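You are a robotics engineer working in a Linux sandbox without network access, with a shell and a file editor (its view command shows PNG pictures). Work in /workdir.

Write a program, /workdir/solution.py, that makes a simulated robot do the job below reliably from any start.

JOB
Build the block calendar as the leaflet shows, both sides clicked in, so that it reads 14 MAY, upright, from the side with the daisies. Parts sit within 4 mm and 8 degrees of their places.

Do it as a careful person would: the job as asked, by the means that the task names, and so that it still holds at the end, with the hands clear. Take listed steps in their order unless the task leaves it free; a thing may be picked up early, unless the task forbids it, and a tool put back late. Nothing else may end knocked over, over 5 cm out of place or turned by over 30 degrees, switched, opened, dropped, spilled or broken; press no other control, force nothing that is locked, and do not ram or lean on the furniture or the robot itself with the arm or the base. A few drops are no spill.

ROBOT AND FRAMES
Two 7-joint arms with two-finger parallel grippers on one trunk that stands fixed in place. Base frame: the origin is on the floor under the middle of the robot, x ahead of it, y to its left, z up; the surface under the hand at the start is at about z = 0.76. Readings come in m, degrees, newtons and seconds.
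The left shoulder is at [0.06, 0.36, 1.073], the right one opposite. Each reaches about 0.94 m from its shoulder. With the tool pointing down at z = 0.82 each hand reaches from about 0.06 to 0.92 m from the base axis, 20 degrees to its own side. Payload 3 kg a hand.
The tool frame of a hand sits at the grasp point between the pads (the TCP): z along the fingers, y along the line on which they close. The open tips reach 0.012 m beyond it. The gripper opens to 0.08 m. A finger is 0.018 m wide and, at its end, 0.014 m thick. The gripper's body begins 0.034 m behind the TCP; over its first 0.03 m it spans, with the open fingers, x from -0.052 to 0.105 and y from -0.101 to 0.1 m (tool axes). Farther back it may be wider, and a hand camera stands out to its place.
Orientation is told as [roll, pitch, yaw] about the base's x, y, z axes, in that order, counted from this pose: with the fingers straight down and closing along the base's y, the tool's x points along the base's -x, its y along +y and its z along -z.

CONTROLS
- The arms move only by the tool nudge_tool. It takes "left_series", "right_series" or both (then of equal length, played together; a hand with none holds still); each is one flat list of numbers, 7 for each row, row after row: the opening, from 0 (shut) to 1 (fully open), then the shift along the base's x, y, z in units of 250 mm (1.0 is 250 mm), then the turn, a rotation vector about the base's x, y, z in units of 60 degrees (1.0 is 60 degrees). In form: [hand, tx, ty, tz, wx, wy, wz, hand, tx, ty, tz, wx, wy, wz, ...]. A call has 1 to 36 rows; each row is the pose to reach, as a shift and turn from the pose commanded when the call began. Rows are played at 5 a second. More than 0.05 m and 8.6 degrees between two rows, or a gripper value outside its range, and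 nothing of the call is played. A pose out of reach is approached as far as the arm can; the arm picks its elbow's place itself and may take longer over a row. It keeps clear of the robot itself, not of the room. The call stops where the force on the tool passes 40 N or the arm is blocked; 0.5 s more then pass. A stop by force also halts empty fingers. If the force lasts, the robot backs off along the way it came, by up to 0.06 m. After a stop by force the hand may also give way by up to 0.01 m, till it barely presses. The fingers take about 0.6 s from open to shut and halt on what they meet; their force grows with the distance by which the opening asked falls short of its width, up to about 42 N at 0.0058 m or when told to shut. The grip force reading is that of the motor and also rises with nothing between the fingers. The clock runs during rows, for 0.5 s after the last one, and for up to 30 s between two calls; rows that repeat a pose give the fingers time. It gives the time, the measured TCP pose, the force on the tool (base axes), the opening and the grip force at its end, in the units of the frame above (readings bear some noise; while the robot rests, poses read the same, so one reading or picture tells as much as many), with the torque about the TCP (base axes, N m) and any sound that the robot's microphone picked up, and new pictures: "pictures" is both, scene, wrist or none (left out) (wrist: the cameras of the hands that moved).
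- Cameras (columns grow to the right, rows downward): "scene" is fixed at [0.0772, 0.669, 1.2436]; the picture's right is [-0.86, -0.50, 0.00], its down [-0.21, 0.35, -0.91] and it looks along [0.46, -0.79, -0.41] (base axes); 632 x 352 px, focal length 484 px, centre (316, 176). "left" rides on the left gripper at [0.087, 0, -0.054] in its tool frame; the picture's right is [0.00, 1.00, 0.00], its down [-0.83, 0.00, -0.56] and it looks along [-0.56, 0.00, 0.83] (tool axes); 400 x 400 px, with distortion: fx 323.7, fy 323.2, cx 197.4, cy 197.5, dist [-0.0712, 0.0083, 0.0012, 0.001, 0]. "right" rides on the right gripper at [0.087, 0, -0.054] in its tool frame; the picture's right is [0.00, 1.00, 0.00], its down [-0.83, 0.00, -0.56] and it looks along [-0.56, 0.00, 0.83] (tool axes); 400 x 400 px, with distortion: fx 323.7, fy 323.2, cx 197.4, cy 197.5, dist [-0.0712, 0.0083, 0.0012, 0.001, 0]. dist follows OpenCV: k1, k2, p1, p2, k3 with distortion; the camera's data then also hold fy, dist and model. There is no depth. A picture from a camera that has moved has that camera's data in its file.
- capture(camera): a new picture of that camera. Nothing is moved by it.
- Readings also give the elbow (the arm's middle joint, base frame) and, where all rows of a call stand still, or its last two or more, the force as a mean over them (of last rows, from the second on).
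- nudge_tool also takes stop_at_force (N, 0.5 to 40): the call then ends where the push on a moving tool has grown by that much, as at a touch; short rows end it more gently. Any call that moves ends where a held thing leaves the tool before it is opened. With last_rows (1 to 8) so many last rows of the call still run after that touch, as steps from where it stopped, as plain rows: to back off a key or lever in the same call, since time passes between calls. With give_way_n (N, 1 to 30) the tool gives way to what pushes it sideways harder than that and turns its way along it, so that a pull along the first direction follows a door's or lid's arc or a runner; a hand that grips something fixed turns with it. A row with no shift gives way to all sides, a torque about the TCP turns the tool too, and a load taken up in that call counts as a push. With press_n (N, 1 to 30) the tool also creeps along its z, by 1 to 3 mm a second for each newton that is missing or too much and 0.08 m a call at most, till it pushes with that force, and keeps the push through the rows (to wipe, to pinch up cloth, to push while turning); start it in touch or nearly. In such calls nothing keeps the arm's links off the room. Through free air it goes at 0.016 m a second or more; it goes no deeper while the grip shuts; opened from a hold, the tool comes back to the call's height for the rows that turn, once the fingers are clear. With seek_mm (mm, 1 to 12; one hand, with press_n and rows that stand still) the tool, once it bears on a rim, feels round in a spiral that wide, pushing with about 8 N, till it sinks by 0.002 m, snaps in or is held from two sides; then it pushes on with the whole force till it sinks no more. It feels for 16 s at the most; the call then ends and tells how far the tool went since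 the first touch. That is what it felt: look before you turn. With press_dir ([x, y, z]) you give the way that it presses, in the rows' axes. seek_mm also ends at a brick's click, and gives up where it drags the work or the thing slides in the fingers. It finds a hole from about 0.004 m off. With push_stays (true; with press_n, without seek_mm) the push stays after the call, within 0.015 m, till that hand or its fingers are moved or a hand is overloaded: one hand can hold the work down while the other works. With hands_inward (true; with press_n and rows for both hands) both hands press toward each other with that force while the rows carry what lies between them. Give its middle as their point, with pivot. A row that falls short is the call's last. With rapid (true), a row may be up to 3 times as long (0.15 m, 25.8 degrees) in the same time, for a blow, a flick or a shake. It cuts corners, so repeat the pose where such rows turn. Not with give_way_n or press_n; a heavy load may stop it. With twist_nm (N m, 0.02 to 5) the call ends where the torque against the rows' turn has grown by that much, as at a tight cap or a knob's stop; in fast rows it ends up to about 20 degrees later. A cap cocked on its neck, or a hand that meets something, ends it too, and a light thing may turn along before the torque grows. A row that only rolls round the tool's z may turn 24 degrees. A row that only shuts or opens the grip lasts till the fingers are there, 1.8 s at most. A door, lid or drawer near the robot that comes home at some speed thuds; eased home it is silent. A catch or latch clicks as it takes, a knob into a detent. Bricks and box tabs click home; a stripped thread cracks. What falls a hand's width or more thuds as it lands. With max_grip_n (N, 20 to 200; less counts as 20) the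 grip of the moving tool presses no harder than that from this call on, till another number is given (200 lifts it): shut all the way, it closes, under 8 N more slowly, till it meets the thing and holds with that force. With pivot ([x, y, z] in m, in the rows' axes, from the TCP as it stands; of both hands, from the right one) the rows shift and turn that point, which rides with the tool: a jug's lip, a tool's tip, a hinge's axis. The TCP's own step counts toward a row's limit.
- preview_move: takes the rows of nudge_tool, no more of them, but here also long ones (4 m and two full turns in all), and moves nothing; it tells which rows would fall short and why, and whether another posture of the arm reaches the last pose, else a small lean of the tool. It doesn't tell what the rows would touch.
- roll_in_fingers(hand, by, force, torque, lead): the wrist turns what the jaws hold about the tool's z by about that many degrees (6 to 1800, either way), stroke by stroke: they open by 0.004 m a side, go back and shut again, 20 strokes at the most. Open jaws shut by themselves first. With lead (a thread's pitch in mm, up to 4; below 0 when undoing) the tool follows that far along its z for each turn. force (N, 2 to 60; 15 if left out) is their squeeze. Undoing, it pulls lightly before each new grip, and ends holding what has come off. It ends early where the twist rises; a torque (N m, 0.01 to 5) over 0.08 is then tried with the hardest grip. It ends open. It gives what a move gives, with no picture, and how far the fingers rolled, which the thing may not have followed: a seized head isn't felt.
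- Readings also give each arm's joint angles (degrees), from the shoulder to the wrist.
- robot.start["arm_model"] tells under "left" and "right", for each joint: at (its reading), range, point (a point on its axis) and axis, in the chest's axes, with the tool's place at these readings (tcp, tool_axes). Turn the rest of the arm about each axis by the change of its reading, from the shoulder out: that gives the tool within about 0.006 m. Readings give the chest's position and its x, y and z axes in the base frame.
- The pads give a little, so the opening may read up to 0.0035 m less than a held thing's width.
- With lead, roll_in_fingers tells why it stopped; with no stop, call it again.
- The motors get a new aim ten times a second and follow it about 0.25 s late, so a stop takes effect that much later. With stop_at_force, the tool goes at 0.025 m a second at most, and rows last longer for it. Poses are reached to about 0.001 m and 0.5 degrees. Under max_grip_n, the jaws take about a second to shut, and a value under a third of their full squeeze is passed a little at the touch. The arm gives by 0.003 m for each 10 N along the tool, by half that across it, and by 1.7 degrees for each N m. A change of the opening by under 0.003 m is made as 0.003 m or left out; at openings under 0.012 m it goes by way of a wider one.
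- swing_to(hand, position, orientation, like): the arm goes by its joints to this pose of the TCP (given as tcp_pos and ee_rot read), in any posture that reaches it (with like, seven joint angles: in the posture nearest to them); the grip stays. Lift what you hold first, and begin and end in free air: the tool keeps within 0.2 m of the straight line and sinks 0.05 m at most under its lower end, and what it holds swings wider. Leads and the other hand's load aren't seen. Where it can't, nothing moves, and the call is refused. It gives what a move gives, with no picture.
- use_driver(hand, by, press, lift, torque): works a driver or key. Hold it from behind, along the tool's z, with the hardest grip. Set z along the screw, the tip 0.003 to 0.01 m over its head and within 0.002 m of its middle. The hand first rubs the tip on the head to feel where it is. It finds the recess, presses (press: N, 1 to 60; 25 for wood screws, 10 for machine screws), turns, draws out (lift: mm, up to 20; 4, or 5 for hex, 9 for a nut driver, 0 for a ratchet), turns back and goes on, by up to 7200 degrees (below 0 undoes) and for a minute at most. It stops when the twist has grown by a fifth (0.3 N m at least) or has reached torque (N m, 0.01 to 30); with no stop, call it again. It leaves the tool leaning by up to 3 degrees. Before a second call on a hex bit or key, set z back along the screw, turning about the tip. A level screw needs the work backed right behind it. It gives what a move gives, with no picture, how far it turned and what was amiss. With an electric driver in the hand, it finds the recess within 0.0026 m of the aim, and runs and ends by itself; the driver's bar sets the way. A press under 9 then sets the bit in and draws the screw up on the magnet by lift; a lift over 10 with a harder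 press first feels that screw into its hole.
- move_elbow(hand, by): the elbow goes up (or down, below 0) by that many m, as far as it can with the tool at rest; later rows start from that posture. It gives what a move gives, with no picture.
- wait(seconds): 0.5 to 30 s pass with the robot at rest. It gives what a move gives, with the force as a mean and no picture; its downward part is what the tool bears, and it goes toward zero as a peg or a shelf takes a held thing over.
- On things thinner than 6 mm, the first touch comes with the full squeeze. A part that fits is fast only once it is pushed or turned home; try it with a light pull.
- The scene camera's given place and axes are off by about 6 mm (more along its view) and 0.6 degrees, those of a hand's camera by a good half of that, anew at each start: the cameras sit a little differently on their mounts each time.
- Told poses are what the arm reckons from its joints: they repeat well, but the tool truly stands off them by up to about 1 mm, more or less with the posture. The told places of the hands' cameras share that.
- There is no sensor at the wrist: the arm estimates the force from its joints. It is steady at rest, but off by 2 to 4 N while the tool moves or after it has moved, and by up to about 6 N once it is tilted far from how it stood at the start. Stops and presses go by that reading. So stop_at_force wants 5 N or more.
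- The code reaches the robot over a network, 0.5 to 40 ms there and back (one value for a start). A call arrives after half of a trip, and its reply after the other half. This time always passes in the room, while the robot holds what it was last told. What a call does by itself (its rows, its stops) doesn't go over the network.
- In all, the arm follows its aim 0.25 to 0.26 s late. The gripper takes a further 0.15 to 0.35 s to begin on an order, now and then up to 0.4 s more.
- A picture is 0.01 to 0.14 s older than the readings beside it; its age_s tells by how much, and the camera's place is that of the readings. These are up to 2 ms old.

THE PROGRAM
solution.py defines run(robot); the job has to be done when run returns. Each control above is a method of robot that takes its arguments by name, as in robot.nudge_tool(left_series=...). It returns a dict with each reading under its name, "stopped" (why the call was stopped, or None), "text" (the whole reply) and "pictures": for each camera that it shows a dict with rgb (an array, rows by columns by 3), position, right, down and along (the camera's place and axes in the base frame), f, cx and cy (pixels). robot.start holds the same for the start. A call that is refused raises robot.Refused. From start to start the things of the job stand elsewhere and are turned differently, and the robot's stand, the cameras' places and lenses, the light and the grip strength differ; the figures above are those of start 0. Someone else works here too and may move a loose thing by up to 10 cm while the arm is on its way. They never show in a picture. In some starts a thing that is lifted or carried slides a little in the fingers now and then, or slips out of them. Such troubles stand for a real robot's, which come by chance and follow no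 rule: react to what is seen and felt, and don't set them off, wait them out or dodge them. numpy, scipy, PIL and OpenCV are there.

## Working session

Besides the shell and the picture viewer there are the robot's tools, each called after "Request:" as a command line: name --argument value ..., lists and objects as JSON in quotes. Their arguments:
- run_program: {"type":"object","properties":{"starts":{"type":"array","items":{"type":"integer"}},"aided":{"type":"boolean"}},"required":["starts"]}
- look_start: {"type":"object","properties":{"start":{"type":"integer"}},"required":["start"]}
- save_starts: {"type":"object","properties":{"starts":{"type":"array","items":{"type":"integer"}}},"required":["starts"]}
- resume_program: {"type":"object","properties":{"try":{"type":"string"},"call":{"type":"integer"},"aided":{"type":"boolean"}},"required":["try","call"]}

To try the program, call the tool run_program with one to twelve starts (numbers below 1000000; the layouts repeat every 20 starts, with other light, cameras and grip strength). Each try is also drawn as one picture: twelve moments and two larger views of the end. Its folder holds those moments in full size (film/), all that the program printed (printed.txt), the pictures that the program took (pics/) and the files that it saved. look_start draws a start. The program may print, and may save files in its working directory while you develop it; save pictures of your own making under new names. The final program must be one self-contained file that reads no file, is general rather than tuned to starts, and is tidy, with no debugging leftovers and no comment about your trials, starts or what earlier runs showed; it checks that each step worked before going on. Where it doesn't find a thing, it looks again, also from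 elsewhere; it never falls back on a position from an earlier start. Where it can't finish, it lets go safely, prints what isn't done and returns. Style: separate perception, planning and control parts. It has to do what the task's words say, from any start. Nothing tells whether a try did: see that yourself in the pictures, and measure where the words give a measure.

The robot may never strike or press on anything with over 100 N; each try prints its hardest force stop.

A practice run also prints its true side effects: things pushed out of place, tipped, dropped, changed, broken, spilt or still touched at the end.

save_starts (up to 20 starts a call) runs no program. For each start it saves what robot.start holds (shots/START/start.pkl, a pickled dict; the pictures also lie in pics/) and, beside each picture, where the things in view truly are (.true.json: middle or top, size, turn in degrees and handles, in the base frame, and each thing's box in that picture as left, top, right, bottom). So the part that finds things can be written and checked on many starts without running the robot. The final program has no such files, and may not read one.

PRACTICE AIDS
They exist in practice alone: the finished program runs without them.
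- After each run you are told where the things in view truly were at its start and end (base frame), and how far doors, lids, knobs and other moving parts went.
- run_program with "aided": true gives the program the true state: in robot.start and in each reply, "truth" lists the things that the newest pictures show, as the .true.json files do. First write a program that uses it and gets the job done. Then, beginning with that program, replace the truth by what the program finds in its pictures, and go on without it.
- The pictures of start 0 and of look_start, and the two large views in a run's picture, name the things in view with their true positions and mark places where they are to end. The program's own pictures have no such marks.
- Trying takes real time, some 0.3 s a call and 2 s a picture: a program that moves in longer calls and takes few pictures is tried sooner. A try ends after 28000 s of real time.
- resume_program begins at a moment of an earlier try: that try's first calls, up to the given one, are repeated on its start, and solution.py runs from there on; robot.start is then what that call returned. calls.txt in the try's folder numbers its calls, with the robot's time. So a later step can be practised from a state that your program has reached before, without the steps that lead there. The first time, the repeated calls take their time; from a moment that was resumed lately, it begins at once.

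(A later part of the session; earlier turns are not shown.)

Request:
run_program --starts '[112,113,114,115,116,117,118,119,120,121,122,123]'

```text
start 112: the program ran to its end; ended at 582 s after 287 calls; force stops 0; side effects: none; picture: runs/047_start112/film.png
truly, at the start (base frame, m): green month bar middle [0.795, -0.183, 0.766], turned -88.0 degrees; orange month bar middle [0.56, 0.129, 0.772], turned 113.0 degrees; yellow month bar middle [0.668, -0.03, 0.772], turned -42.0 degrees; pink date cube middle [0.608, 0.367, 0.785], turned -92.0 degrees; blue date cube middle [0.703, 0.205, 0.785], turned -111.0 degrees; calendar roof middle [0.579, -0.19, 0.771], turned 98.0 degrees; calendar side middle [0.715, 0.333, 0.809], turned -90.0 degrees; calendar side middle [0.715, 0.287, 0.809], turned -90.0 degrees; teal work board middle [0.645, 0.11, 0.77], turned -90.0 degrees; calendar plinth middle [0.677, 0.11, 0.78], turned -90.0 degrees
truly, at the end (base frame, m): yellow month bar middle [0.677, 0.111, 0.788], turned -90.0 degrees; pink date cube middle [0.689, 0.131, 0.813], turned -89.0 degrees; blue date cube middle [0.69, 0.092, 0.813], turned -89.0 degrees; calendar roof middle [0.688, 0.112, 0.842], turned 90.0 degrees; calendar side middle [0.688, 0.154, 0.811], turned -90.0 degrees; calendar side middle [0.689, 0.069, 0.811], turned -90.0 degrees
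truly, parts that move: lemon print bag clip lever turns from 0 (shut) to 20 (open) degrees: -0 at the start, -0 to -0 on the way, -0 at the end; top right drawer cabinet drawer slides from 0 (shut) to 315 (open) mm: 0 at the start, 0 to 0 on the way, 0 at the end; embosser lever turns from -22 (shut) to 2 (open) degrees: -22 at the start, -22 to -22 on the way, -22 at the end; second right drawer cabinet drawer slides from 0 (shut) to 315 (open) mm: 0 at the start, 0 to 0 on the way, 0 at the end; grey floral bag clip lever turns from 0 (shut) to 20 (open) degrees: -0 at the start, -0 to -0 on the way, -0 at the end
The right side is in its place.
The left side is in its place.
The green bar is in its place.
The orange bar is in its place.
The yellow bar is in its place.
The pink cube is in its place.
The blue cube is in its place.
The roof is in its place.
The calendar is built and reads 14 MAY.

start 113: the program ran to its end; ended at 506 s after 253 calls; force stops 0; side effects: none; picture: runs/047_start113/film.png
truly, at the start (base frame, m): green month bar middle [0.63, -0.26, 0.772], turned -105.0 degrees; orange month bar middle [0.668, -0.004, 0.772], turned -13.0 degrees; yellow month bar middle [0.779, -0.228, 0.772], turned 21.0 degrees; pink date cube middle [0.633, 0.068, 0.785], turned -89.0 degrees; blue date cube middle [0.733, 0.149, 0.785], turned -89.0 degrees; calendar roof middle [0.67, -0.09, 0.771], turned -90.0 degrees; calendar side middle [0.815, 0.183, 0.809], turned -90.0 degrees; calendar side middle [0.815, 0.137, 0.809], turned -90.0 degrees; teal work board middle [0.745, -0.04, 0.77], turned -90.0 degrees; calendar plinth middle [0.777, -0.04, 0.78], turned -90.0 degrees
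truly, at the end (base frame, m): yellow month bar middle [0.777, -0.048, 0.788], turned -89.0 degrees; pink date cube middle [0.788, -0.028, 0.813], turned -89.0 degrees; blue date cube middle [0.79, -0.067, 0.813], turned -89.0 degrees; calendar roof middle [0.788, -0.047, 0.842], turned -89.0 degrees; calendar side middle [0.788, -0.005, 0.811], turned -89.0 degrees; calendar side middle [0.789, -0.09, 0.811], turned -88.0 degrees
truly, parts that move: lemon print bag clip lever turns from 0 (shut) to 20 (open) degrees: -0 at the start, -0 to -0 on the way, -0 at the end; top right drawer cabinet drawer slides from 0 (shut) to 315 (open) mm: 0 at the start, 0 to 0 on the way, 0 at the end; embosser lever turns from -22 (shut) to 2 (open) degrees: -22 at the start, -22 to -22 on the way, -22 at the end; second right drawer cabinet drawer slides from 0 (shut) to 315 (open) mm: 0 at the start, 0 to 0 on the way, 0 at the end
The right side is in its place.
The left side is in its place.
The green bar is in its place.
The orange bar is in its place.
The yellow bar is in its place.
The pink cube is in its place.
The blue cube is in its place.
The roof is in its place.
The calendar is built and reads 14 MAY.

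start 114: the program ran to its end; ended at 548 s after 270 calls; force stops 0; side effects: none; picture: runs/047_start114/film.png
truly, at the start (base frame, m): green month bar middle [0.615, -0.264, 0.772], turned 175.0 degrees; orange month bar middle [0.608, -0.145, 0.772], turned 32.0 degrees; yellow month bar middle [0.505, -0.277, 0.772], turned -140.0 degrees; pink date cube middle [0.461, 0.279, 0.785], turned 161.0 degrees; blue date cube middle [0.582, 0.12, 0.785], turned 81.0 degrees; calendar roof middle [0.478, -0.079, 0.771], turned 68.0 degrees; calendar side middle [0.615, 0.233, 0.809], turned -90.0 degrees; calendar side middle [0.615, 0.187, 0.809], turned -90.0 degrees; calendar leaflet middle [0.776, 0.009, 0.893], turned -90.0 degrees; calendar plinth middle [0.577, 0.01, 0.78], turned -90.0 degrees; teal work board middle [0.545, 0.01, 0.77], turned -90.0 degrees; white pencil middle [0.825, 0.337, 0.774], turned 83.0 degrees; lilac crystal pen middle [0.805, 0.348, 0.774], turned 85.0 degrees; black twin marker middle [0.836, 0.324, 0.775], turned 83.0 degrees; flower sticky note pad middle [0.884, 0.262, 0.772], turned -90.0 degrees; beaded pen middle [0.855, 0.308, 0.775], turned 85.0 degrees
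truly, at the end (base frame, m): yellow month bar middle [0.573, 0.005, 0.788], turned -88.0 degrees; pink date cube middle [0.584, 0.025, 0.813], turned -88.0 degrees; blue date cube middle [0.587, -0.014, 0.813], turned -89.0 degrees; calendar roof middle [0.585, 0.006, 0.842], turned 92.0 degrees; calendar side middle [0.584, 0.048, 0.811], turned -88.0 degrees; calendar side middle [0.587, -0.037, 0.811], turned -89.0 degrees; box lid middle [0.77, -0.36, 0.857], turned -90.0 degrees
truly, parts that move: lemon print bag clip lever turns from 0 (shut) to 20 (open) degrees: -0 at the start, -0 to -0 on the way, -0 at the end; biscuit clip lever turns from 0 (shut) to 16 (open) degrees: -0 at the start, -0 to -0 on the way, -0 at the end; top right drawer cabinet drawer slides from 0 (shut) to 315 (open) mm: 0 at the start, 0 to 0 on the way, 0 at the end; embosser lever turns from -22 (shut) to 2 (open) degrees: -22 at the start, -22 to -22 on the way, -22 at the end; second right drawer cabinet drawer slides from 0 (shut) to 315 (open) mm: 0 at the start, 0 to 0 on the way, 0 at the end
The right side is in its place.
Trying again: the left side slipped out of the fingers.
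The left side is in its place.
The green bar is in its place.
The orange bar is in its place.
The yellow bar is in its place.
The pink cube is in its place.
The blue cube is in its place.
The roof is in its place.
The calendar is built and reads 14 MAY.

start 115: the program ran to its end; ended at 518 s after 258 calls; force stops 0; side effects: none; picture: runs/047_start115/film.png
truly, at the start (base frame, m): green month bar middle [0.533, -0.161, 0.772], turned 61.0 degrees; orange month bar middle [0.545, -0.03, 0.772], turned 18.0 degrees; yellow month bar middle [0.418, 0.025, 0.772], turned -93.0 degrees; pink date cube middle [0.562, 0.266, 0.785], turned 90.0 degrees; blue date cube middle [0.475, 0.252, 0.785], turned 122.0 degrees; calendar roof middle [0.47, 0.06, 0.771], turned -90.0 degrees; calendar side middle [0.615, 0.333, 0.809], turned -90.0 degrees; calendar side middle [0.615, 0.287, 0.809], turned -90.0 degrees; box lid middle [0.77, -0.26, 0.857], turned -90.0 degrees; gift box middle [0.77, -0.26, 0.808], turned -90.0 degrees; calendar leaflet middle [0.776, 0.109, 0.893], turned -90.0 degrees; blue card offcut middle [0.81, -0.12, 0.76], turned -28.0 degrees; embosser lever middle [0.941, -0.16, 0.822], turned to -22.0 degrees (shut -22.0, open 2.0); teal work board middle [0.545, 0.11, 0.77], turned -90.0 degrees; calendar plinth middle [0.577, 0.11, 0.78], turned -90.0 degrees; label maker print key middle [0.937, 0.002, 0.801], slid to -0.0 (shut 0.0, open 0.002)
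truly, at the end (base frame, m): yellow month bar middle [0.581, 0.104, 0.788], turned -88.0 degrees; pink date cube middle [0.594, 0.124, 0.813], turned -88.0 degrees; blue date cube middle [0.594, 0.085, 0.813], turned -88.0 degrees; calendar roof middle [0.593, 0.104, 0.842], turned -88.0 degrees; calendar side middle [0.594, 0.062, 0.811], turned -88.0 degrees
truly, parts that move: embosser lever turns from -22 (shut) to 2 (open) degrees: -22 at the start, -22 to -22 on the way, -22 at the end; label maker print key slides from 0 (shut) to 2 (open) mm: -0 at the start, -0 to -0 on the way, -0 at the end; lemon print bag clip lever turns from 0 (shut) to 20 (open) degrees: -0 at the start, -0 to -0 on the way, -0 at the end; top right drawer cabinet drawer slides from 0 (shut) to 315 (open) mm: 0 at the start, 0 to 0 on the way, 0 at the end; label maker space key slides from 0 (shut) to 2 (open) mm: -0 at the start, -0 to -0 on the way, -0 at the end; grey floral bag clip lever turns from 0 (shut) to 20 (open) degrees: -0 at the start, -0 to -0 on the way, -0 at the end; biscuit clip lever turns from 0 (shut) to 16 (open) degrees: -0 at the start, -0 to -0 on the way, -0 at the end; second right drawer cabinet drawer slides from 0 (shut) to 315 (open) mm: 0 at the start, 0 to 0 on the way, 0 at the end
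The right side is in its place.
The left side is in its place.
The green bar is in its place.
Trying again: the orange bar isn't where it was.
The orange bar is in its place.
The yellow bar is in its place.
The pink cube is in its place.
The blue cube is in its place.
The roof is in its place.
The calendar is built and reads 14 MAY.

start 116: the program ran to its end; ended at 525 s after 266 calls; force stops 0; side effects: none; picture: runs/047_start116/film.png
truly, at the start (base frame, m): green month bar middle [0.447, -0.179, 0.772], turned -81.0 degrees; orange month bar middle [0.512, 0.017, 0.772], turned 100.0 degrees; yellow month bar middle [0.579, -0.195, 0.772], turned 135.0 degrees; pink date cube middle [0.557, 0.392, 0.785], turned -43.0 degrees; blue date cube middle [0.585, -0.01, 0.785], turned 130.0 degrees; calendar roof middle [0.47, 0.134, 0.771], turned -127.0 degrees; calendar side middle [0.615, 0.333, 0.809], turned -90.0 degrees; calendar side middle [0.615, 0.287, 0.809], turned -90.0 degrees; box lid middle [0.77, -0.26, 0.857], turned -90.0 degrees; teal work board middle [0.545, 0.11, 0.77], turned -90.0 degrees; calendar plinth middle [0.577, 0.11, 0.78], turned -90.0 degrees; gift box middle [0.77, -0.26, 0.808], turned -90.0 degrees; calendar leaflet middle [0.776, 0.109, 0.893], turned -90.0 degrees; blue card offcut middle [0.81, -0.12, 0.76], turned -28.0 degrees; embosser lever middle [0.94, -0.16, 0.822], turned to -22.0 degrees (shut -22.0, open 2.0)
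truly, at the end (base frame, m): green month bar middle [0.605, 0.113, 0.788], turned -89.0 degrees; orange month bar middle [0.592, 0.114, 0.788], turned 91.0 degrees; yellow month bar middle [0.58, 0.112, 0.788], turned -89.0 degrees; pink date cube middle [0.591, 0.132, 0.813], turned -89.0 degrees; blue date cube middle [0.593, 0.094, 0.813], turned -89.0 degrees; calendar roof middle [0.592, 0.113, 0.842], turned -90.0 degrees; calendar side middle [0.591, 0.156, 0.811], turned -90.0 degrees; calendar side middle [0.592, 0.07, 0.811], turned -89.0 degrees; grey floral bag clip lever middle [0.77, 0.568, 0.781], turned to -0.0 degrees (shut 0.0, open 20.0); lemon print bag clip lever middle [0.778, 0.532, 0.781], turned to -0.0 degrees (shut 0.0, open 20.0)
truly, parts that move: embosser lever turns from -22 (shut) to 2 (open) degrees: -22 at the start, -22 to -22 on the way, -22 at the end; lemon print bag clip lever turns from 0 (shut) to 20 (open) degrees: -0 at the start, -0 to -0 on the way, -0 at the end; top right drawer cabinet drawer slides from 0 (shut) to 315 (open) mm: 0 at the start, 0 to 0 on the way, 0 at the end; grey floral bag clip lever turns from 0 (shut) to 20 (open) degrees: -0 at the start, -0 to -0 on the way, -0 at the end; correction tape supply reel turns from 0 (shut) to 360 (open) degrees: -0 at the start, -0 to -0 on the way, -0 at the end; second right drawer cabinet drawer slides from 0 (shut) to 315 (open) mm: 0 at the start, 0 to 0 on the way, 0 at the end
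The right side is in its place.
The left side is in its place.
The green bar is in its place.
The orange bar is in its place.
The yellow bar is in its place.
The pink cube is in its place.
The blue cube is in its place.
The roof is in its place.
The calendar is built and reads 14 MAY.

start 117: the program ran to its end; ended at 616 s after 320 calls; force stops 0; side effects: none; picture: runs/047_start117/film.png
truly, at the start (base frame, m): green month bar middle [0.463, -0.151, 0.772], turned -116.0 degrees; orange month bar middle [0.614, -0.03, 0.772], turned 46.0 degrees; yellow month bar middle [0.612, -0.196, 0.772], turned -162.0 degrees; pink date cube middle [0.442, 0.254, 0.785], turned -12.0 degrees; blue date cube middle [0.462, 0.366, 0.785], turned 40.0 degrees; calendar roof middle [0.47, 0.06, 0.771], turned -90.0 degrees; calendar side middle [0.615, 0.333, 0.809], turned -90.0 degrees; calendar side middle [0.615, 0.287, 0.809], turned -90.0 degrees; box lid middle [0.77, -0.26, 0.857], turned -90.0 degrees; calendar plinth middle [0.577, 0.11, 0.78], turned -90.0 degrees; teal work board middle [0.545, 0.11, 0.77], turned -90.0 degrees; gift box middle [0.77, -0.26, 0.808], turned -90.0 degrees; calendar leaflet middle [0.776, 0.109, 0.893], turned -90.0 degrees; blue card offcut middle [0.81, -0.12, 0.76], turned -28.0 degrees; embosser lever middle [0.94, -0.16, 0.822], turned to -22.0 degrees (shut -22.0, open 2.0)
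truly, at the end (base frame, m): yellow month bar middle [0.58, 0.109, 0.788], turned -88.0 degrees; pink date cube middle [0.59, 0.129, 0.813], turned -88.0 degrees; blue date cube middle [0.592, 0.09, 0.813], turned -88.0 degrees; calendar roof middle [0.591, 0.111, 0.842], turned -88.0 degrees; calendar side middle [0.59, 0.153, 0.811], turned -88.0 degrees; calendar side middle [0.593, 0.067, 0.811], turned -88.0 degrees
truly, parts that move: embosser lever turns from -22 (shut) to 2 (open) degrees: -22 at the start, -22 to -22 on the way, -22 at the end; lemon print bag clip lever turns from 0 (shut) to 20 (open) degrees: -0 at the start, -0 to -0 on the way, -0 at the end; top right drawer cabinet drawer slides from 0 (shut) to 315 (open) mm: 0 at the start, 0 to 0 on the way, 0 at the end; second right drawer cabinet drawer slides from 0 (shut) to 315 (open) mm: 0 at the start, 0 to 0 on the way, 0 at the end; biscuit clip lever turns from 0 (shut) to 16 (open) degrees: -0 at the start, -0 to -0 on the way, -0 at the end; third right drawer cabinet drawer slides from 0 (shut) to 315 (open) mm: 0 at the start, 0 to 0 on the way, 0 at the end
The right side is in its place.
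The left side is in its place.
Trying again: the fingers didn't close on the green bar.
The green bar is in its place.
The orange bar is in its place.
The yellow bar is in its place.
Trying again: the pink cube slipped out of the fingers.
The pink cube is in its place.
Trying again: the blue cube slipped out of the fingers.
The blue cube is in its place.
The roof is in its place.
The calendar is built and reads 14 MAY.

start 118: the program ran to its end; ended at 652 s after 330 calls; force stops 0; side effects: none; picture: runs/047_start118/film.png
truly, at the start (base frame, m): green month bar middle [0.602, -0.037, 0.772], turned 31.0 degrees; orange month bar middle [0.759, -0.068, 0.772], turned 94.0 degrees; yellow month bar middle [0.691, -0.169, 0.772], turned 15.0 degrees; pink date cube middle [0.569, 0.329, 0.785], turned 161.0 degrees; blue date cube middle [0.714, -0.034, 0.785], turned -165.0 degrees; calendar roof middle [0.6, 0.196, 0.771], turned -28.0 degrees; calendar side middle [0.715, 0.283, 0.809], turned -90.0 degrees; calendar side middle [0.715, 0.237, 0.809], turned -90.0 degrees; teal work board middle [0.645, 0.06, 0.77], turned -90.0 degrees; calendar plinth middle [0.677, 0.06, 0.78], turned -90.0 degrees; calendar leaflet middle [0.876, 0.059, 0.893], turned -90.0 degrees
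truly, at the end (base frame, m): yellow month bar middle [0.675, 0.067, 0.788], turned -90.0 degrees; pink date cube middle [0.686, 0.086, 0.813], turned -90.0 degrees; blue date cube middle [0.689, 0.047, 0.813], turned -90.0 degrees; calendar roof middle [0.687, 0.066, 0.842], turned -90.0 degrees; calendar side middle [0.687, 0.109, 0.811], turned -90.0 degrees; calendar side middle [0.687, 0.024, 0.811], turned -90.0 degrees
truly, parts that move: lemon print bag clip lever turns from 0 (shut) to 20 (open) degrees: -0 at the start, -0 to -0 on the way, -0 at the end; top right drawer cabinet drawer slides from 0 (shut) to 315 (open) mm: 0 at the start, 0 to 0 on the way, 0 at the end; second right drawer cabinet drawer slides from 0 (shut) to 315 (open) mm: 0 at the start, 0 to 0 on the way, 0 at the end; embosser lever turns from -22 (shut) to 2 (open) degrees: -22 at the start, -22 to -22 on the way, -22 at the end; biscuit clip lever turns from 0 (shut) to 16 (open) degrees: -0 at the start, -0 to -0 on the way, -0 at the end
The right side is in its place.
The left side is in its place.
The green bar is in its place.
Trying again: the orange bar slipped out of the fingers.
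Trying again: the fingers didn't close on the orange bar.
The orange bar is in its place.
The yellow bar is in its place.
The pink cube is in its place.
The blue cube is in its place.
The roof is in its place.
The calendar is built and reads 14 MAY.

start 119: the program ran to its end; ended at 524 s after 271 calls; force stops 0; side effects: none; picture: runs/047_start119/film.png
truly, at the start (base frame, m): green month bar middle [0.638, -0.077, 0.772], turned -113.0 degrees; orange month bar middle [0.696, -0.249, 0.772], turned -83.0 degrees; yellow month bar middle [0.568, 0.11, 0.772], turned 10.0 degrees; pink date cube middle [0.543, 0.192, 0.785], turned -83.0 degrees; blue date cube middle [0.697, 0.335, 0.785], turned -55.0 degrees; calendar roof middle [0.57, 0.01, 0.771], turned -90.0 degrees; calendar side middle [0.715, 0.283, 0.809], turned -90.0 degrees; calendar side middle [0.715, 0.237, 0.809], turned -90.0 degrees; calendar plinth middle [0.677, 0.06, 0.78], turned -90.0 degrees; teal work board middle [0.645, 0.06, 0.77], turned -90.0 degrees; box lid middle [0.87, -0.31, 0.857], turned -90.0 degrees; calendar leaflet middle [0.876, 0.059, 0.893], turned -90.0 degrees; gift box middle [0.87, -0.31, 0.808], turned -90.0 degrees; blue card offcut middle [0.91, -0.171, 0.76], turned -28.0 degrees
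truly, at the end (base frame, m): yellow month bar middle [0.678, 0.05, 0.788], turned -87.0 degrees; pink date cube middle [0.688, 0.07, 0.813], turned -87.0 degrees; blue date cube middle [0.693, 0.031, 0.813], turned -87.0 degrees; calendar roof middle [0.691, 0.05, 0.842], turned -87.0 degrees; calendar side middle [0.688, 0.093, 0.811], turned -87.0 degrees; calendar side middle [0.693, 0.008, 0.811], turned -87.0 degrees
truly, parts that move: lemon print bag clip lever turns from 0 (shut) to 20 (open) degrees: -0 at the start, -0 to -0 on the way, -0 at the end; top right drawer cabinet drawer slides from 0 (shut) to 315 (open) mm: 0 at the start, 0 to 0 on the way, 0 at the end; second right drawer cabinet drawer slides from 0 (shut) to 315 (open) mm: 0 at the start, 0 to 0 on the way, 0 at the end; third right drawer cabinet drawer slides from 0 (shut) to 315 (open) mm: 0 at the start, 0 to 0 on the way, 0 at the end; biscuit clip lever turns from 0 (shut) to 16 (open) degrees: -0 at the start, -0 to -0 on the way, -0 at the end; grey floral bag clip lever turns from 0 (shut) to 20 (open) degrees: -0 at the start, -0 to -0 on the way, -0 at the end
The right side is in its place.
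The left side is in its place.
The green bar is in its place.
The orange bar is in its place.
The yellow bar is in its place.
The pink cube is in its place.
The blue cube is in its place.
The roof is in its place.
The calendar is built and reads 14 MAY.

start 120: the program ran to its end; ended at 1410 s after 770 calls; force stops 0; side effects: none; picture: runs/047_start120/film.png
truly, at the start (base frame, m): green month bar middle [0.471, -0.348, 0.772], turned -19.0 degrees; orange month bar middle [0.647, -0.184, 0.772], turned -85.0 degrees; yellow month bar middle [0.639, 0.007, 0.772], turned -84.0 degrees; pink date cube middle [0.485, 0.022, 0.785], turned 163.0 degrees; blue date cube middle [0.589, 0.283, 0.783], turned 50.0 degrees; calendar roof middle [0.462, -0.202, 0.771], turned 108.0 degrees; calendar side middle [0.615, 0.183, 0.809], turned -90.0 degrees; calendar side middle [0.615, 0.137, 0.809], turned -90.0 degrees; box lid middle [0.77, -0.41, 0.857], turned -90.0 degrees; calendar plinth middle [0.577, -0.04, 0.78], turned -90.0 degrees; calendar leaflet middle [0.776, -0.041, 0.893], turned -90.0 degrees; teal work board middle [0.545, -0.04, 0.77], turned -90.0 degrees; gift box middle [0.77, -0.41, 0.808], turned -90.0 degrees; blue card offcut middle [0.81, -0.27, 0.76], turned -28.0 degrees; lemon print bag clip lever middle [0.777, 0.382, 0.781], turned to -0.0 degrees (shut 0.0, open 20.0); lemon print bag clip middle [0.78, 0.383, 0.775], turned -69.0 degrees
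truly, at the end (base frame, m): green month bar middle [0.606, -0.044, 0.788], turned -93.0 degrees; orange month bar middle [0.594, -0.044, 0.788], turned -93.0 degrees; yellow month bar middle [0.581, -0.041, 0.788], turned -93.0 degrees; pink date cube middle [0.594, -0.023, 0.813], turned -93.0 degrees; blue date cube middle [0.483, 0.391, 0.779], turned -34.0 degrees; calendar roof middle [0.462, -0.202, 0.771], turned 108.0 degrees; calendar side middle [0.596, 0.0, 0.811], turned -93.0 degrees; calendar side middle [0.591, -0.086, 0.811], turned -93.0 degrees; box lid middle [0.77, -0.41, 0.857], turned -90.0 degrees; gift box middle [0.77, -0.41, 0.808], turned -90.0 degrees
truly, parts that move: lemon print bag clip lever turns from 0 (shut) to 20 (open) degrees: -0 at the start, -0 to -0 on the way, -0 at the end; embosser lever turns from -22 (shut) to 2 (open) degrees: -22 at the start, -22 to -22 on the way, -22 at the end; label maker print key slides from 0 (shut) to 2 (open) mm: -0 at the start, -0 to -0 on the way, -0 at the end; label maker power key slides from 0 (shut) to 2 (open) mm: -0 at the start, -0 to -0 on the way, -0 at the end; label maker space key slides from 0 (shut) to 2 (open) mm: -0 at the start, -0 to -0 on the way, -0 at the end; top right drawer cabinet drawer slides from 0 (shut) to 315 (open) mm: 0 at the start, 0 to 0 on the way, 0 at the end; label maker delete key slides from 0 (shut) to 2 (open) mm: -0 at the start, -0 to -0 on the way, -0 at the end; grey floral bag clip lever turns from 0 (shut) to 20 (open) degrees: -0 at the start, -0 to -0 on the way, -0 at the end
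The right side is in its place.
The left side is in its place.
The green bar is in its place.
Trying again: the orange bar isn't where it was.
Trying again: the orange bar had to be slid free.
The orange bar is in its place.
The yellow bar is in its place.
Trying again: the pink cube slipped out of the fingers.
The pink cube is in its place.
Trying again: the blue cube slipped out of the fingers.
Trying again: the blue cube isn't in sight.
Trying again: the blue cube isn't in sight.
Trying again: the blue cube isn't in sight.
Trying again: the blue cube isn't in sight.
Trying again: the blue cube isn't in sight.
Trying again: the blue cube isn't in sight.
Trying again: the blue cube isn't in sight.
Trying again: the blue cube isn't in sight.
Trying again: the blue cube isn't in sight.
Trying again: the blue cube isn't in sight.
Trying again: the blue cube isn't in sight.
Trying again: the blue cube isn't in sight.
Not finished, as the blue cube isn't in sight. Not in place: blue cube, roof.

start 121: the program ran to its end; ended at 574 s after 299 calls; force stops 0; side effects: none; picture: runs/047_start121/film.png
truly, at the start (base frame, m): green month bar middle [0.644, -0.269, 0.772], turned 107.0 degrees; orange month bar middle [0.774, -0.223, 0.772], turned 69.0 degrees; yellow month bar middle [0.721, -0.116, 0.772], turned -140.0 degrees; pink date cube middle [0.7, 0.287, 0.785], turned -34.0 degrees; blue date cube middle [0.728, 0.118, 0.785], turned 49.0 degrees; calendar roof middle [0.625, 0.014, 0.771], turned -75.0 degrees; calendar side middle [0.765, 0.233, 0.809], turned -90.0 degrees; calendar side middle [0.765, 0.187, 0.809], turned -90.0 degrees; teal work board middle [0.695, 0.01, 0.77], turned -90.0 degrees; calendar plinth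 middle [0.727, 0.01, 0.78], turned -90.0 degrees; long marker cap middle [0.921, 0.332, 0.775], turned 83.0 degrees
truly, at the end (base frame, m): yellow month bar middle [0.731, 0.009, 0.788], turned -89.0 degrees; pink date cube middle [0.744, 0.029, 0.813], turned -89.0 degrees; blue date cube middle [0.745, -0.009, 0.813], turned -88.0 degrees; calendar roof middle [0.743, 0.01, 0.842], turned -89.0 degrees; calendar side middle [0.742, 0.053, 0.811], turned -88.0 degrees; calendar side middle [0.744, -0.033, 0.811], turned -89.0 degrees
truly, parts that move: lemon print bag clip lever turns from 0 (shut) to 20 (open) degrees: -0 at the start, -0 to -0 on the way, -0 at the end; top right drawer cabinet drawer slides from 0 (shut) to 315 (open) mm: 0 at the start, 0 to 0 on the way, 0 at the end; embosser lever turns from -22 (shut) to 2 (open) degrees: -22 at the start, -22 to -22 on the way, -22 at the end; biscuit clip lever turns from 0 (shut) to 16 (open) degrees: -0 at the start, -0 to -0 on the way, -0 at the end; second right drawer cabinet drawer slides from 0 (shut) to 315 (open) mm: 0 at the start, 0 to 0 on the way, 0 at the end; grey floral bag clip lever turns from 0 (shut) to 20 (open) degrees: -0 at the start, -0 to -0 on the way, -0 at the end
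The right side is in its place.
The left side is in its place.
The green bar is in its place.
The orange bar is in its place.
The yellow bar is in its place.
Trying again: the pink cube slipped out of the fingers.
The pink cube is in its place.
The blue cube is in its place.
The roof is in its place.
The calendar is built and reads 14 MAY.

start 122: the program ran to its end; ended at 578 s after 293 calls; force stops 0; side effects: none; picture: runs/047_start122/film.png
truly, at the start (base frame, m): green month bar middle [0.749, -0.284, 0.772], turned 83.0 degrees; orange month bar middle [0.573, -0.041, 0.772], turned -29.0 degrees; yellow month bar middle [0.572, -0.196, 0.772], turned 115.0 degrees; pink date cube middle [0.632, -0.149, 0.785], turned 95.0 degrees; blue date cube middle [0.596, 0.227, 0.785], turned -105.0 degrees; calendar roof middle [0.581, -0.336, 0.771], turned -2.0 degrees; calendar side middle [0.715, 0.183, 0.809], turned -90.0 degrees; calendar side middle [0.715, 0.137, 0.809], turned -90.0 degrees; teal work board middle [0.645, -0.04, 0.77], turned -90.0 degrees; calendar plinth middle [0.677, -0.04, 0.78], turned -90.0 degrees; lilac crystal pen middle [0.905, 0.298, 0.774], turned 85.0 degrees; calendar leaflet middle [0.876, -0.041, 0.893], turned -90.0 degrees; white pencil middle [0.925, 0.287, 0.774], turned 83.0 degrees; lemon print bag clip lever middle [0.878, 0.382, 0.781], turned to -0.0 degrees (shut 0.0, open 20.0); box lid middle [0.87, -0.41, 0.857], turned -90.0 degrees; lemon print bag clip middle [0.88, 0.383, 0.775], turned -69.0 degrees
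truly, at the end (base frame, m): yellow month bar middle [0.68, -0.04, 0.788], turned -90.0 degrees; pink date cube middle [0.692, -0.021, 0.813], turned -89.0 degrees; blue date cube middle [0.693, -0.06, 0.813], turned -90.0 degrees; calendar roof middle [0.692, -0.04, 0.842], turned 91.0 degrees; calendar side middle [0.692, 0.003, 0.811], turned -89.0 degrees; calendar side middle [0.692, -0.083, 0.811], turned -89.0 degrees
truly, parts that move: lemon print bag clip lever turns from 0 (shut) to 20 (open) degrees: -0 at the start, -0 to -0 on the way, -0 at the end; top right drawer cabinet drawer slides from 0 (shut) to 315 (open) mm: 0 at the start, 0 to 0 on the way, 0 at the end; second right drawer cabinet drawer slides from 0 (shut) to 315 (open) mm: 0 at the start, 0 to 0 on the way, 0 at the end; grey floral bag clip lever turns from 0 (shut) to 20 (open) degrees: -0 at the start, -0 to -0 on the way, -0 at the end; embosser lever turns from -22 (shut) to 2 (open) degrees: -22 at the start, -22 to -22 on the way, -22 at the end
The right side is in its place.
The left side is in its place.
Trying again: the green bar slipped out of the fingers.
The green bar is in its place.
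The orange bar is in its place.
The yellow bar is in its place.
The pink cube is in its place.
The blue cube is in its place.
The roof is in its place.
The calendar is built and reads 14 MAY.

start 123: the program ran to its end; ended at 558 s after 285 calls; force stops 0; side effects: none; picture: runs/047_start123/film.png
truly, at the start (base frame, m): green month bar middle [0.73, -0.102, 0.772], turned 60.0 degrees; orange month bar middle [0.69, -0.005, 0.772], turned -53.0 degrees; yellow month bar middle [0.545, -0.083, 0.772], turned -56.0 degrees; pink date cube middle [0.657, 0.208, 0.785], turned 41.0 degrees; blue date cube middle [0.655, 0.392, 0.785], turned 167.0 degrees; calendar roof middle [0.57, 0.06, 0.771], turned -90.0 degrees; calendar side middle [0.715, 0.333, 0.809], turned -90.0 degrees; calendar side middle [0.715, 0.287, 0.809], turned -90.0 degrees; box lid middle [0.87, -0.26, 0.857], turned -90.0 degrees; teal work board middle [0.645, 0.11, 0.77], turned -90.0 degrees; calendar plinth middle [0.677, 0.11, 0.78], turned -90.0 degrees
truly, at the end (base frame, m): yellow month bar middle [0.677, 0.103, 0.788], turned -88.0 degrees; pink date cube middle [0.689, 0.123, 0.813], turned -88.0 degrees; blue date cube middle [0.69, 0.084, 0.813], turned -89.0 degrees; calendar roof middle [0.689, 0.104, 0.842], turned -89.0 degrees; calendar side middle [0.688, 0.147, 0.811], turned -88.0 degrees; calendar side middle [0.69, 0.061, 0.811], turned -89.0 degrees
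truly, parts that move: lemon print bag clip lever turns from 0 (shut) to 20 (open) degrees: -0 at the start, -0 to -0 on the way, -0 at the end; top right drawer cabinet drawer slides from 0 (shut) to 315 (open) mm: 0 at the start, 0 to 0 on the way, 0 at the end; second right drawer cabinet drawer slides from 0 (shut) to 315 (open) mm: 0 at the start, 0 to 0 on the way, 0 at the end; embosser lever turns from -22 (shut) to 2 (open) degrees: -22 at the start, -22 to -22 on the way, -22 at the end; grey floral bag clip lever turns from 0 (shut) to 20 (open) degrees: -0 at the start, -0 to -0 on the way, -0 at the end
The right side is in its place.
The left side is in its place.
The green bar is in its place.
The orange bar is in its place.
The yellow bar is in its place.
The pink cube is in its place.
The blue cube is in its place.
The roof is in its place.
The calendar is built and reads 14 MAY.
```

```bash
cd /workdir; wc -l src/*.py solution.py; ls runs | tail -20; cat src/15_parts.py
```

```text
    23 src/00_head.py
   223 src/10_geom.py
   296 src/15_parts.py
   397 src/20_percept.py
    50 src/22_mount.py
    72 src/23_marks.py
   218 src/24_find.py
   124 src/30_plan_arm.py
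    81 src/32_plan_route.py
   460 src/34_plan_grasp.py
   161 src/40_control.py
   287 src/50_cell.py
   353 src/60_job.py
  2745 solution.py
  5490 total
044_start86
044_start87
044_start88
044_start89
044_start90
044_start91
045_start81
046_start90
047_start112
047_start113
047_start114
047_start115
047_start116
047_start117
047_start118
047_start119
047_start120
047_start121
047_start122
047_start123


def slotted_shape(blocks, slots, edges=None):
    """A shape whose first block has two slots, given as spans, side by side along x."""
    x0, x1, y0, y1, z0, z1 = blocks[0]
    left, right = slots
    solids = [(x0, x1, y0, left[2], z0, z1), (x0, x1, left[3], y1, z0, z1),
              (x0, left[0], y0, y1, z0, z1), (left[1], right[0], y0, y1, z0, z1),
              (right[1], x1, y0, y1, z0, z1)] + blocks[1:]
    return Shape(blocks, edges, solids)


def roof_shape():
    slab = (-58, 58, -25, 25, -5, 5)
    slots = [(x - 4.6, x + 4.6, -12.6, 12.6, -5, 5) for x in (-SIDE_X, SIDE_X)]
    edges = [edge for block in [slab] + slots for edge in block_edges(block)]
    return slotted_shape([slab], slots, edges)


def plinth_shape():
    """The plinth with the rail at its back. Its lowest edges lie in shade."""
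    rail = (-37.5, 37.5, 27.5, 33.8, 0, 12)
    slots = [(x - 4.4, x + 4.4, -4.35, 20.35, -10.5, 0) for x in (-SIDE_X, SIDE_X)]
    edges = block_edges((-58, 58, -38, 38, -15, 0)) + block_edges(rail)[4:]
    edges += [edge for slot in slots for edge in block_edges(slot)[4:8]]
    return slotted_shape([(-58, 58, -38, 38, -16, 0), rail], slots, edges)


def side_shape():
    """A side with its short tab below and its long, bevelled tab above."""
    half = [(12, -37.5), (12, -27.5), (21, -27.5), (21, 27.5), (12, 27.5), (12, 39.3), (10.8, 40.5)]
    outline = half + [(-y, z) for y, z in reversed(half)]
    return Shape([(-4.1, 4.1, -21, 21, -27.5, 27.5), (-4.1, 4.1, -12, 12, -37.5, 40.5)],
                 prism_edges(outline, 0, -4.1, 4.1))


class Part:
    """A thing with a shape and a colour.

    place: where it belongs, in millimetres from the middle of the plinth's top
    marks: what is printed on its faces as (glyph, outward normal, the glyph's up)
    Seen from the daisies, a part in its place has x to the right, y to the back and z up.
    """

    def __init__(self, name, shape, colour, place=(0, 0, 0), marks=()):
        self.name, self.shape, self.colour, self.marks = name, shape, colour, marks
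        self.place = pose(np.array(place) * MM)

    def variants(self, frame):
        """All poses that serve as well as this one."""
        return [frame] if self.marks else [frame @ same for same in self.shape.symmetries]

    def nearest_variant(self, frame, other):
        return least_turned(self.variants(frame), other)


def cube_marks(front, right, back, left, top):
    return [(front, -EY, EZ), (right, EX, EZ), (back, EY, EZ), (left, -EX, EZ), (top, EZ, EY)]


SIDE_X = 42.9
SIDE, SLAB, BASE = side_shape(), roof_shape(), plinth_shape()
OTHER_END_UP = pose(3 * MM * EZ, turn(EX, 180))
BAR = Shape([(-38, 38, -6.25, 6.25, -6.25, 6.25)], rounding=0.4)
CUBE = Shape([(-19, 19, -19, 19, -19, 19)], rounding=0.9)

PLINTH = Part("plinth", BASE, "wood")
LEFT_SIDE = Part("left side", SIDE, "cream", (-SIDE_X, 8, 27.5))
RIGHT_SIDE = Part("right side", SIDE, "cream", (SIDE_X, 8, 27.5))
GREEN_BAR = Part("green bar", BAR, "green", (0, 20.9, 6.25))
ORANGE_BAR = Part("orange bar", BAR, "orange", (0, 8.3, 6.25))
YELLOW_BAR = Part("yellow bar", BAR, "yellow", (0, -4.3, 6.25),
                  [("MAY", -EY, EZ), ("JUNE", EZ, EY), ("JULY", EY, EZ)])
PINK_CUBE = Part("pink cube", CUBE, "pink", (-19.4, 8, 31.5), cube_marks(*"16720"))
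BLUE_CUBE = Part("blue cube", CUBE, "blue", (19.4, 8, 31.5), cube_marks(*"40123"))
ROOF = Part("roof", SLAB, "wood", (0, 8, 60))
# A bar fits between the sides with under a millimetre to spare. So it is laid askew, with one
# end just behind their front edges and up against one side; a push swings the other end in.
ENTRANCE, HALF_WAY_ACROSS = -13 * MM, 38.8 * MM
BAR_DOORSTEPS = [pose(np.array([0, -24, 6.25]) * MM, turn(EZ, angle)) for angle in (-15, 15)]
PUSH_LANE = Boxes.between([(-18, 18, -110, -38, -2, 60)])
LEVELS = np.array([0, 12.5, 55]) * MM
STEPS = [RIGHT_SIDE, LEFT_SIDE, GREEN_BAR, ORANGE_BAR, YELLOW_BAR, PINK_CUBE, BLUE_CUBE, ROOF]
ON_SHOW = STEPS[4:]

# The work board has its origin in the middle of its top, x to the right and y to the back.
# The rack that holds the sides is a part of it, and the leaflet leans behind its back edge.
TABLE_HEIGHT = 0.76
BOARD_SIZE = np.array([620, 260, 6]) * MM
BOARD = Shape([(-310, 310, -130, 130, -6, 0)])
RACK = slotted_shape([(-38, 38, -25, 25, -14, 0)],
                     [(x - 4.4, x + 4.4, -12.35, 12.35, -10.5, 0) for x in (-23, 23)])
RACK_ON_BOARD = pose(np.array([-200, 70, 14]) * MM)
RACK_SEATS = [pose(np.array([x, 0, 27.5]) * MM) for x in (23, -23)]
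LEAFLET = Boxes.between([(-211, 211, 0, 60, 0, 298)]).moved(
    pose(np.array([0, 134, -6]) * MM, turn(EX, -26.8)))
GIFT_BOX = Part("gift box", Shape([(-65.5, 65.5, -65.5, 65.5, -97, -26),
                                   (-69.5, 69.5, -69.5, 69.5, -26, 0)]), "purple")
BOW = Boxes.between([(-50, 50, -50, 50, 0, 28)])

# The hand in the tool's frame: palm, the block opposite the camera, camera, strut and wrist.
TOOL_DOWN = np.diag([-1.0, 1.0, -1.0])
FINGER_REACH = 12 * MM
FINGER_THICKNESS = 14 * MM
WIDEST_GAP = 80 * MM
HAND_BODY = Boxes.between([
    (-20, 20, -101, 101, -44, -34), (-22.5, 22.5, -102, 102, -55, -44),
    (-24.5, 24.5, -103, 103, -65, -55), (-27, 27, -103, 103, -76, -65),
    (-32, 32, -104, 104, -110, -76), (-52, -29, -16, 16, -80, -44.5),
    (78, 106, -15, 15, -64, -46), (76, 113, -15, 15, -85, -57), (30, 78, -6, 6, -102, -74),
    (-48, 48, -88, 88, -140, -106), (-55, 55, -55, 55, -290, -140)])


def finger_boxes(gap):
    """Both fingers at an opening; the tips' corners are rounded."""
    inner = gap / 2 / MM
    finger = [(6, 0, 14, 8, 12), (9, 0, 14, -7, 10), (10.5, 4, 20, -18, -7),
              (11, 10, 26, -34, -18)]
    return Boxes.between([(-half, half, side * (inner + y0), side * (inner + y1), z0, z1)
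                          for side in (-1, 1) for half, y0, y1, z0, z1 in finger])


def hand_boxes(gap):
    return Boxes.union([HAND_BODY, finger_boxes(gap)])


def over(shape, frame, points):
    """Tells for each point whether it is over the shape's first block."""
    return (np.abs(apply(inverse(frame), points)[..., :2]) < shape.half[:2]).all(-1)


class Scene:
    """What is known about the things on the table.

    read: the parts of which it is known which face or end is which
    leads: where a lost part seemed to be from afar, until a closer look bears that out
    """

    def __init__(self, board):
        self.board = board
        self.gift_box = None
        self.poses = {}
        self.built = []
        self.read = set()
        self.last_seen = {}
        self.leads = {}
        self.false_leads = collections.defaultdict(list)

    @property
    def floor(self):
        return self.board[2, 3]

    @property
    def rack(self):
        return self.board @ RACK_ON_BOARD

    def on_board(self, points):
        return over(BOARD, self.board, points)

    def over_plinth(self, points):
        return over(BASE, self.poses[PLINTH], points)

    def floors(self, part):
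        """The levels on which the part can lie: each one's height and a test for points over it."""
        def beside_board(points):
            x, y = apply(inverse(self.board), points)[..., :2].T
            return (np.abs(x) < 0.41) & (y > -0.13) & (y < 0.17) & ~self.on_board(points)

        def over_rack(points):
            return over(RACK, self.rack, points)

        def over_bare_board(points):
            return self.on_board(points) & ~over_rack(points) & ~self.over_plinth(points)

        if part is PLINTH:
            return [(self.floor, self.on_board)]
        levels = self.poses[PLINTH][2, 3] + LEVELS[:2 + bool(self.built)]
        return ([(self.floor - BOARD_SIZE[2], beside_board), (self.floor, over_bare_board),
                 (self.rack[2, 3], over_rack)] + [(level, self.over_plinth) for level in levels]
                + [self.top_of(other) for other in STEPS
                   if other is not part and other in self.poses and other not in self.built])

    def top_of(self, part):
        """The height of the part's top and a test for points over it."""
        frame = self.poses[part]
        height = apply(frame, part.shape.corners)[:, 2].max()
        blocks = part.shape.blocks.moved(frame)
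        return height, lambda points: blocks.distances(
            np.atleast_2d(points) * (1, 1, 0) + height * EZ).min(1) < 3 * MM

    def sockets(self, part):
        """The poses in which a side sits in a free slot, or the roof on the sides' tabs."""
        if part.shape is not SIDE:
            return [self.place(ROOF)] if part is ROOF and LEFT_SIDE in self.built else []
        slots = [*self.rack @ np.array(RACK_SEATS), self.place(LEFT_SIDE), self.place(RIGHT_SIDE)]
        twin = self.poses.get(LEFT_SIDE if part is RIGHT_SIDE else RIGHT_SIDE)
        return [slot for slot in slots if twin is None or distance_and_angle(slot, twin)[0] > 0.02]

    def settled(self, part, frame):
        """The nearest pose in which the part rests level on what may be under it."""
        rotation, floors = levelled(frame[:3, :3]), self.floors(part)
        heights = [height for height, covers in floors if covers(frame[:3, 3])] or floors[0][:1]
        centres = [height + part.shape.depth(rotation) for height in heights]
        if part.shape is SIDE and abs(rotation[2, 2]) > 0.5:
            centres = [slot[2, 3] + 2 * MM * (rotation[2, 2] < 0) for slot in self.sockets(part)
                       if np.linalg.norm((slot - frame)[:2, 3]) < 8 * MM] or centres
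        return pose((*frame[:2, 3], min(centres, key=lambda z: abs(z - frame[2, 3]))), rotation)

    def is_settled(self, part, frame):
        distance, angle = distance_and_angle(frame, self.settled(part, frame))
        return distance < 1.5 * MM and angle < 2

    def between_sides(self, part, frame):
        """The pose, moved across by the little that keeps the part out of the two sides."""
        if part.shape in (BAR, CUBE) and LEFT_SIDE in self.built:
            x, y, z = apply(inverse(self.poses[PLINTH]) @ frame, part.shape.corners).T
            excess = max(x.max() - HALF_WAY_ACROSS, 0) + min(x.min() + HALF_WAY_ACROSS, 0)
            if abs(excess) < 4 * MM and ENTRANCE < y.mean() < 30 * MM and z.max() < LEVELS[2]:
                return shifted(frame, -excess * self.poses[PLINTH][:3, 0])
        return frame

    def misplacement(self, part):
        """How far the part is off its place: a twist in the calendar's axes."""
        local = inverse(self.poses[PLINTH]) @ self.poses[part]
        return twist_between(part.nearest_variant(part.place, local), local)

    def place(self, part):
        return self.poses[PLINTH] @ part.place

    def set_downs(self, part):
        """The poses in which the part may be let go; a bar is pushed in from there."""
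        return [variant for spot in (BAR_DOORSTEPS if part.shape is BAR else [part.place])
                for variant in part.variants(self.poses[PLINTH] @ spot)]

    def note(self, part, frame):
        """Notes the part's pose. Which face is which stays known unless it has moved far."""
        if part in self.poses:
            frame = least_turned(frame @ part.shape.symmetries, self.poses[part])
            distance, angle = distance_and_angle(self.poses[part], frame)
            if distance > 15 * MM or angle > 20:
                self.read.discard(part)
        self.poses[part] = frame

    def drop(self, part, frame):
        """Notes that the part has fallen from there; it is first looked for right below."""
        self.poses[part] = self.settled(part, frame)
        self.read.discard(part)

    def forget(self, part):
        """Notes that the part isn't where it was thought to be."""
        if part in self.leads:
            self.false_leads[part].append(self.leads.pop(part))
        elif part in self.poses:
            self.last_seen[part] = self.poses[part]
        self.poses.pop(part, None)
        self.read.discard(part)

    def untried(self, part, points):
        """Tells for each point whether it is away from the leads that came to nothing."""
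        tried = np.reshape(self.false_leads[part], (-1, 1, 3))
        return (np.linalg.norm((points - tried)[..., :2], axis=2) > 0.025).all(0)

    def move_board(self, frame):
        """Notes the board's pose; the sides in its rack go along."""
        for part in (LEFT_SIDE, RIGHT_SIDE):
            self.poses[part] = frame @ inverse(self.board) @ self.poses[part]
        self.board = frame

    def move_plinth(self, frame):
        """Notes the plinth's pose; what is built on it goes along."""
        for part in self.built:
            self.poses[part] = frame @ inverse(self.poses[PLINTH]) @ self.poses[part]
        self.poses[PLINTH] = frame

    def things(self, without=(), field="blocks"):
        """The rack and the loose things."""
        return Boxes.union([getattr(RACK, field).moved(self.rack)]
                           + [getattr(part.shape, field).moved(frame)
                              for part, frame in self.poses.items() if part not in without])

    def surroundings(self):
        """The table, the board, the leaflet and room for whatever stands behind the board."""
        zones = [(-900, 900, -145, 900, -60, -6), (-900, -211, 160, 900, -6, 130),
                 (211, 900, 155 if self.gift_box is None else 280, 900, -6, 130)]
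        fixed = Boxes.union([BOARD.blocks, LEAFLET, Boxes.between(zones)]).moved(self.board)
        if self.gift_box is None:
            return fixed
        return Boxes.union([fixed, Boxes.union([GIFT_BOX.shape.blocks, BOW]).moved(self.gift_box)])

    def obstacles(self, without=()):
        return Boxes.union([self.surroundings(), self.things(without)])

    def calendar_before(self, part):
        """The room that the calendar will take up when the part's turn comes."""
        return Boxes.union(other.shape.blocks.moved(self.place(other))
                           for other in STEPS[:STEPS.index(part)])
```

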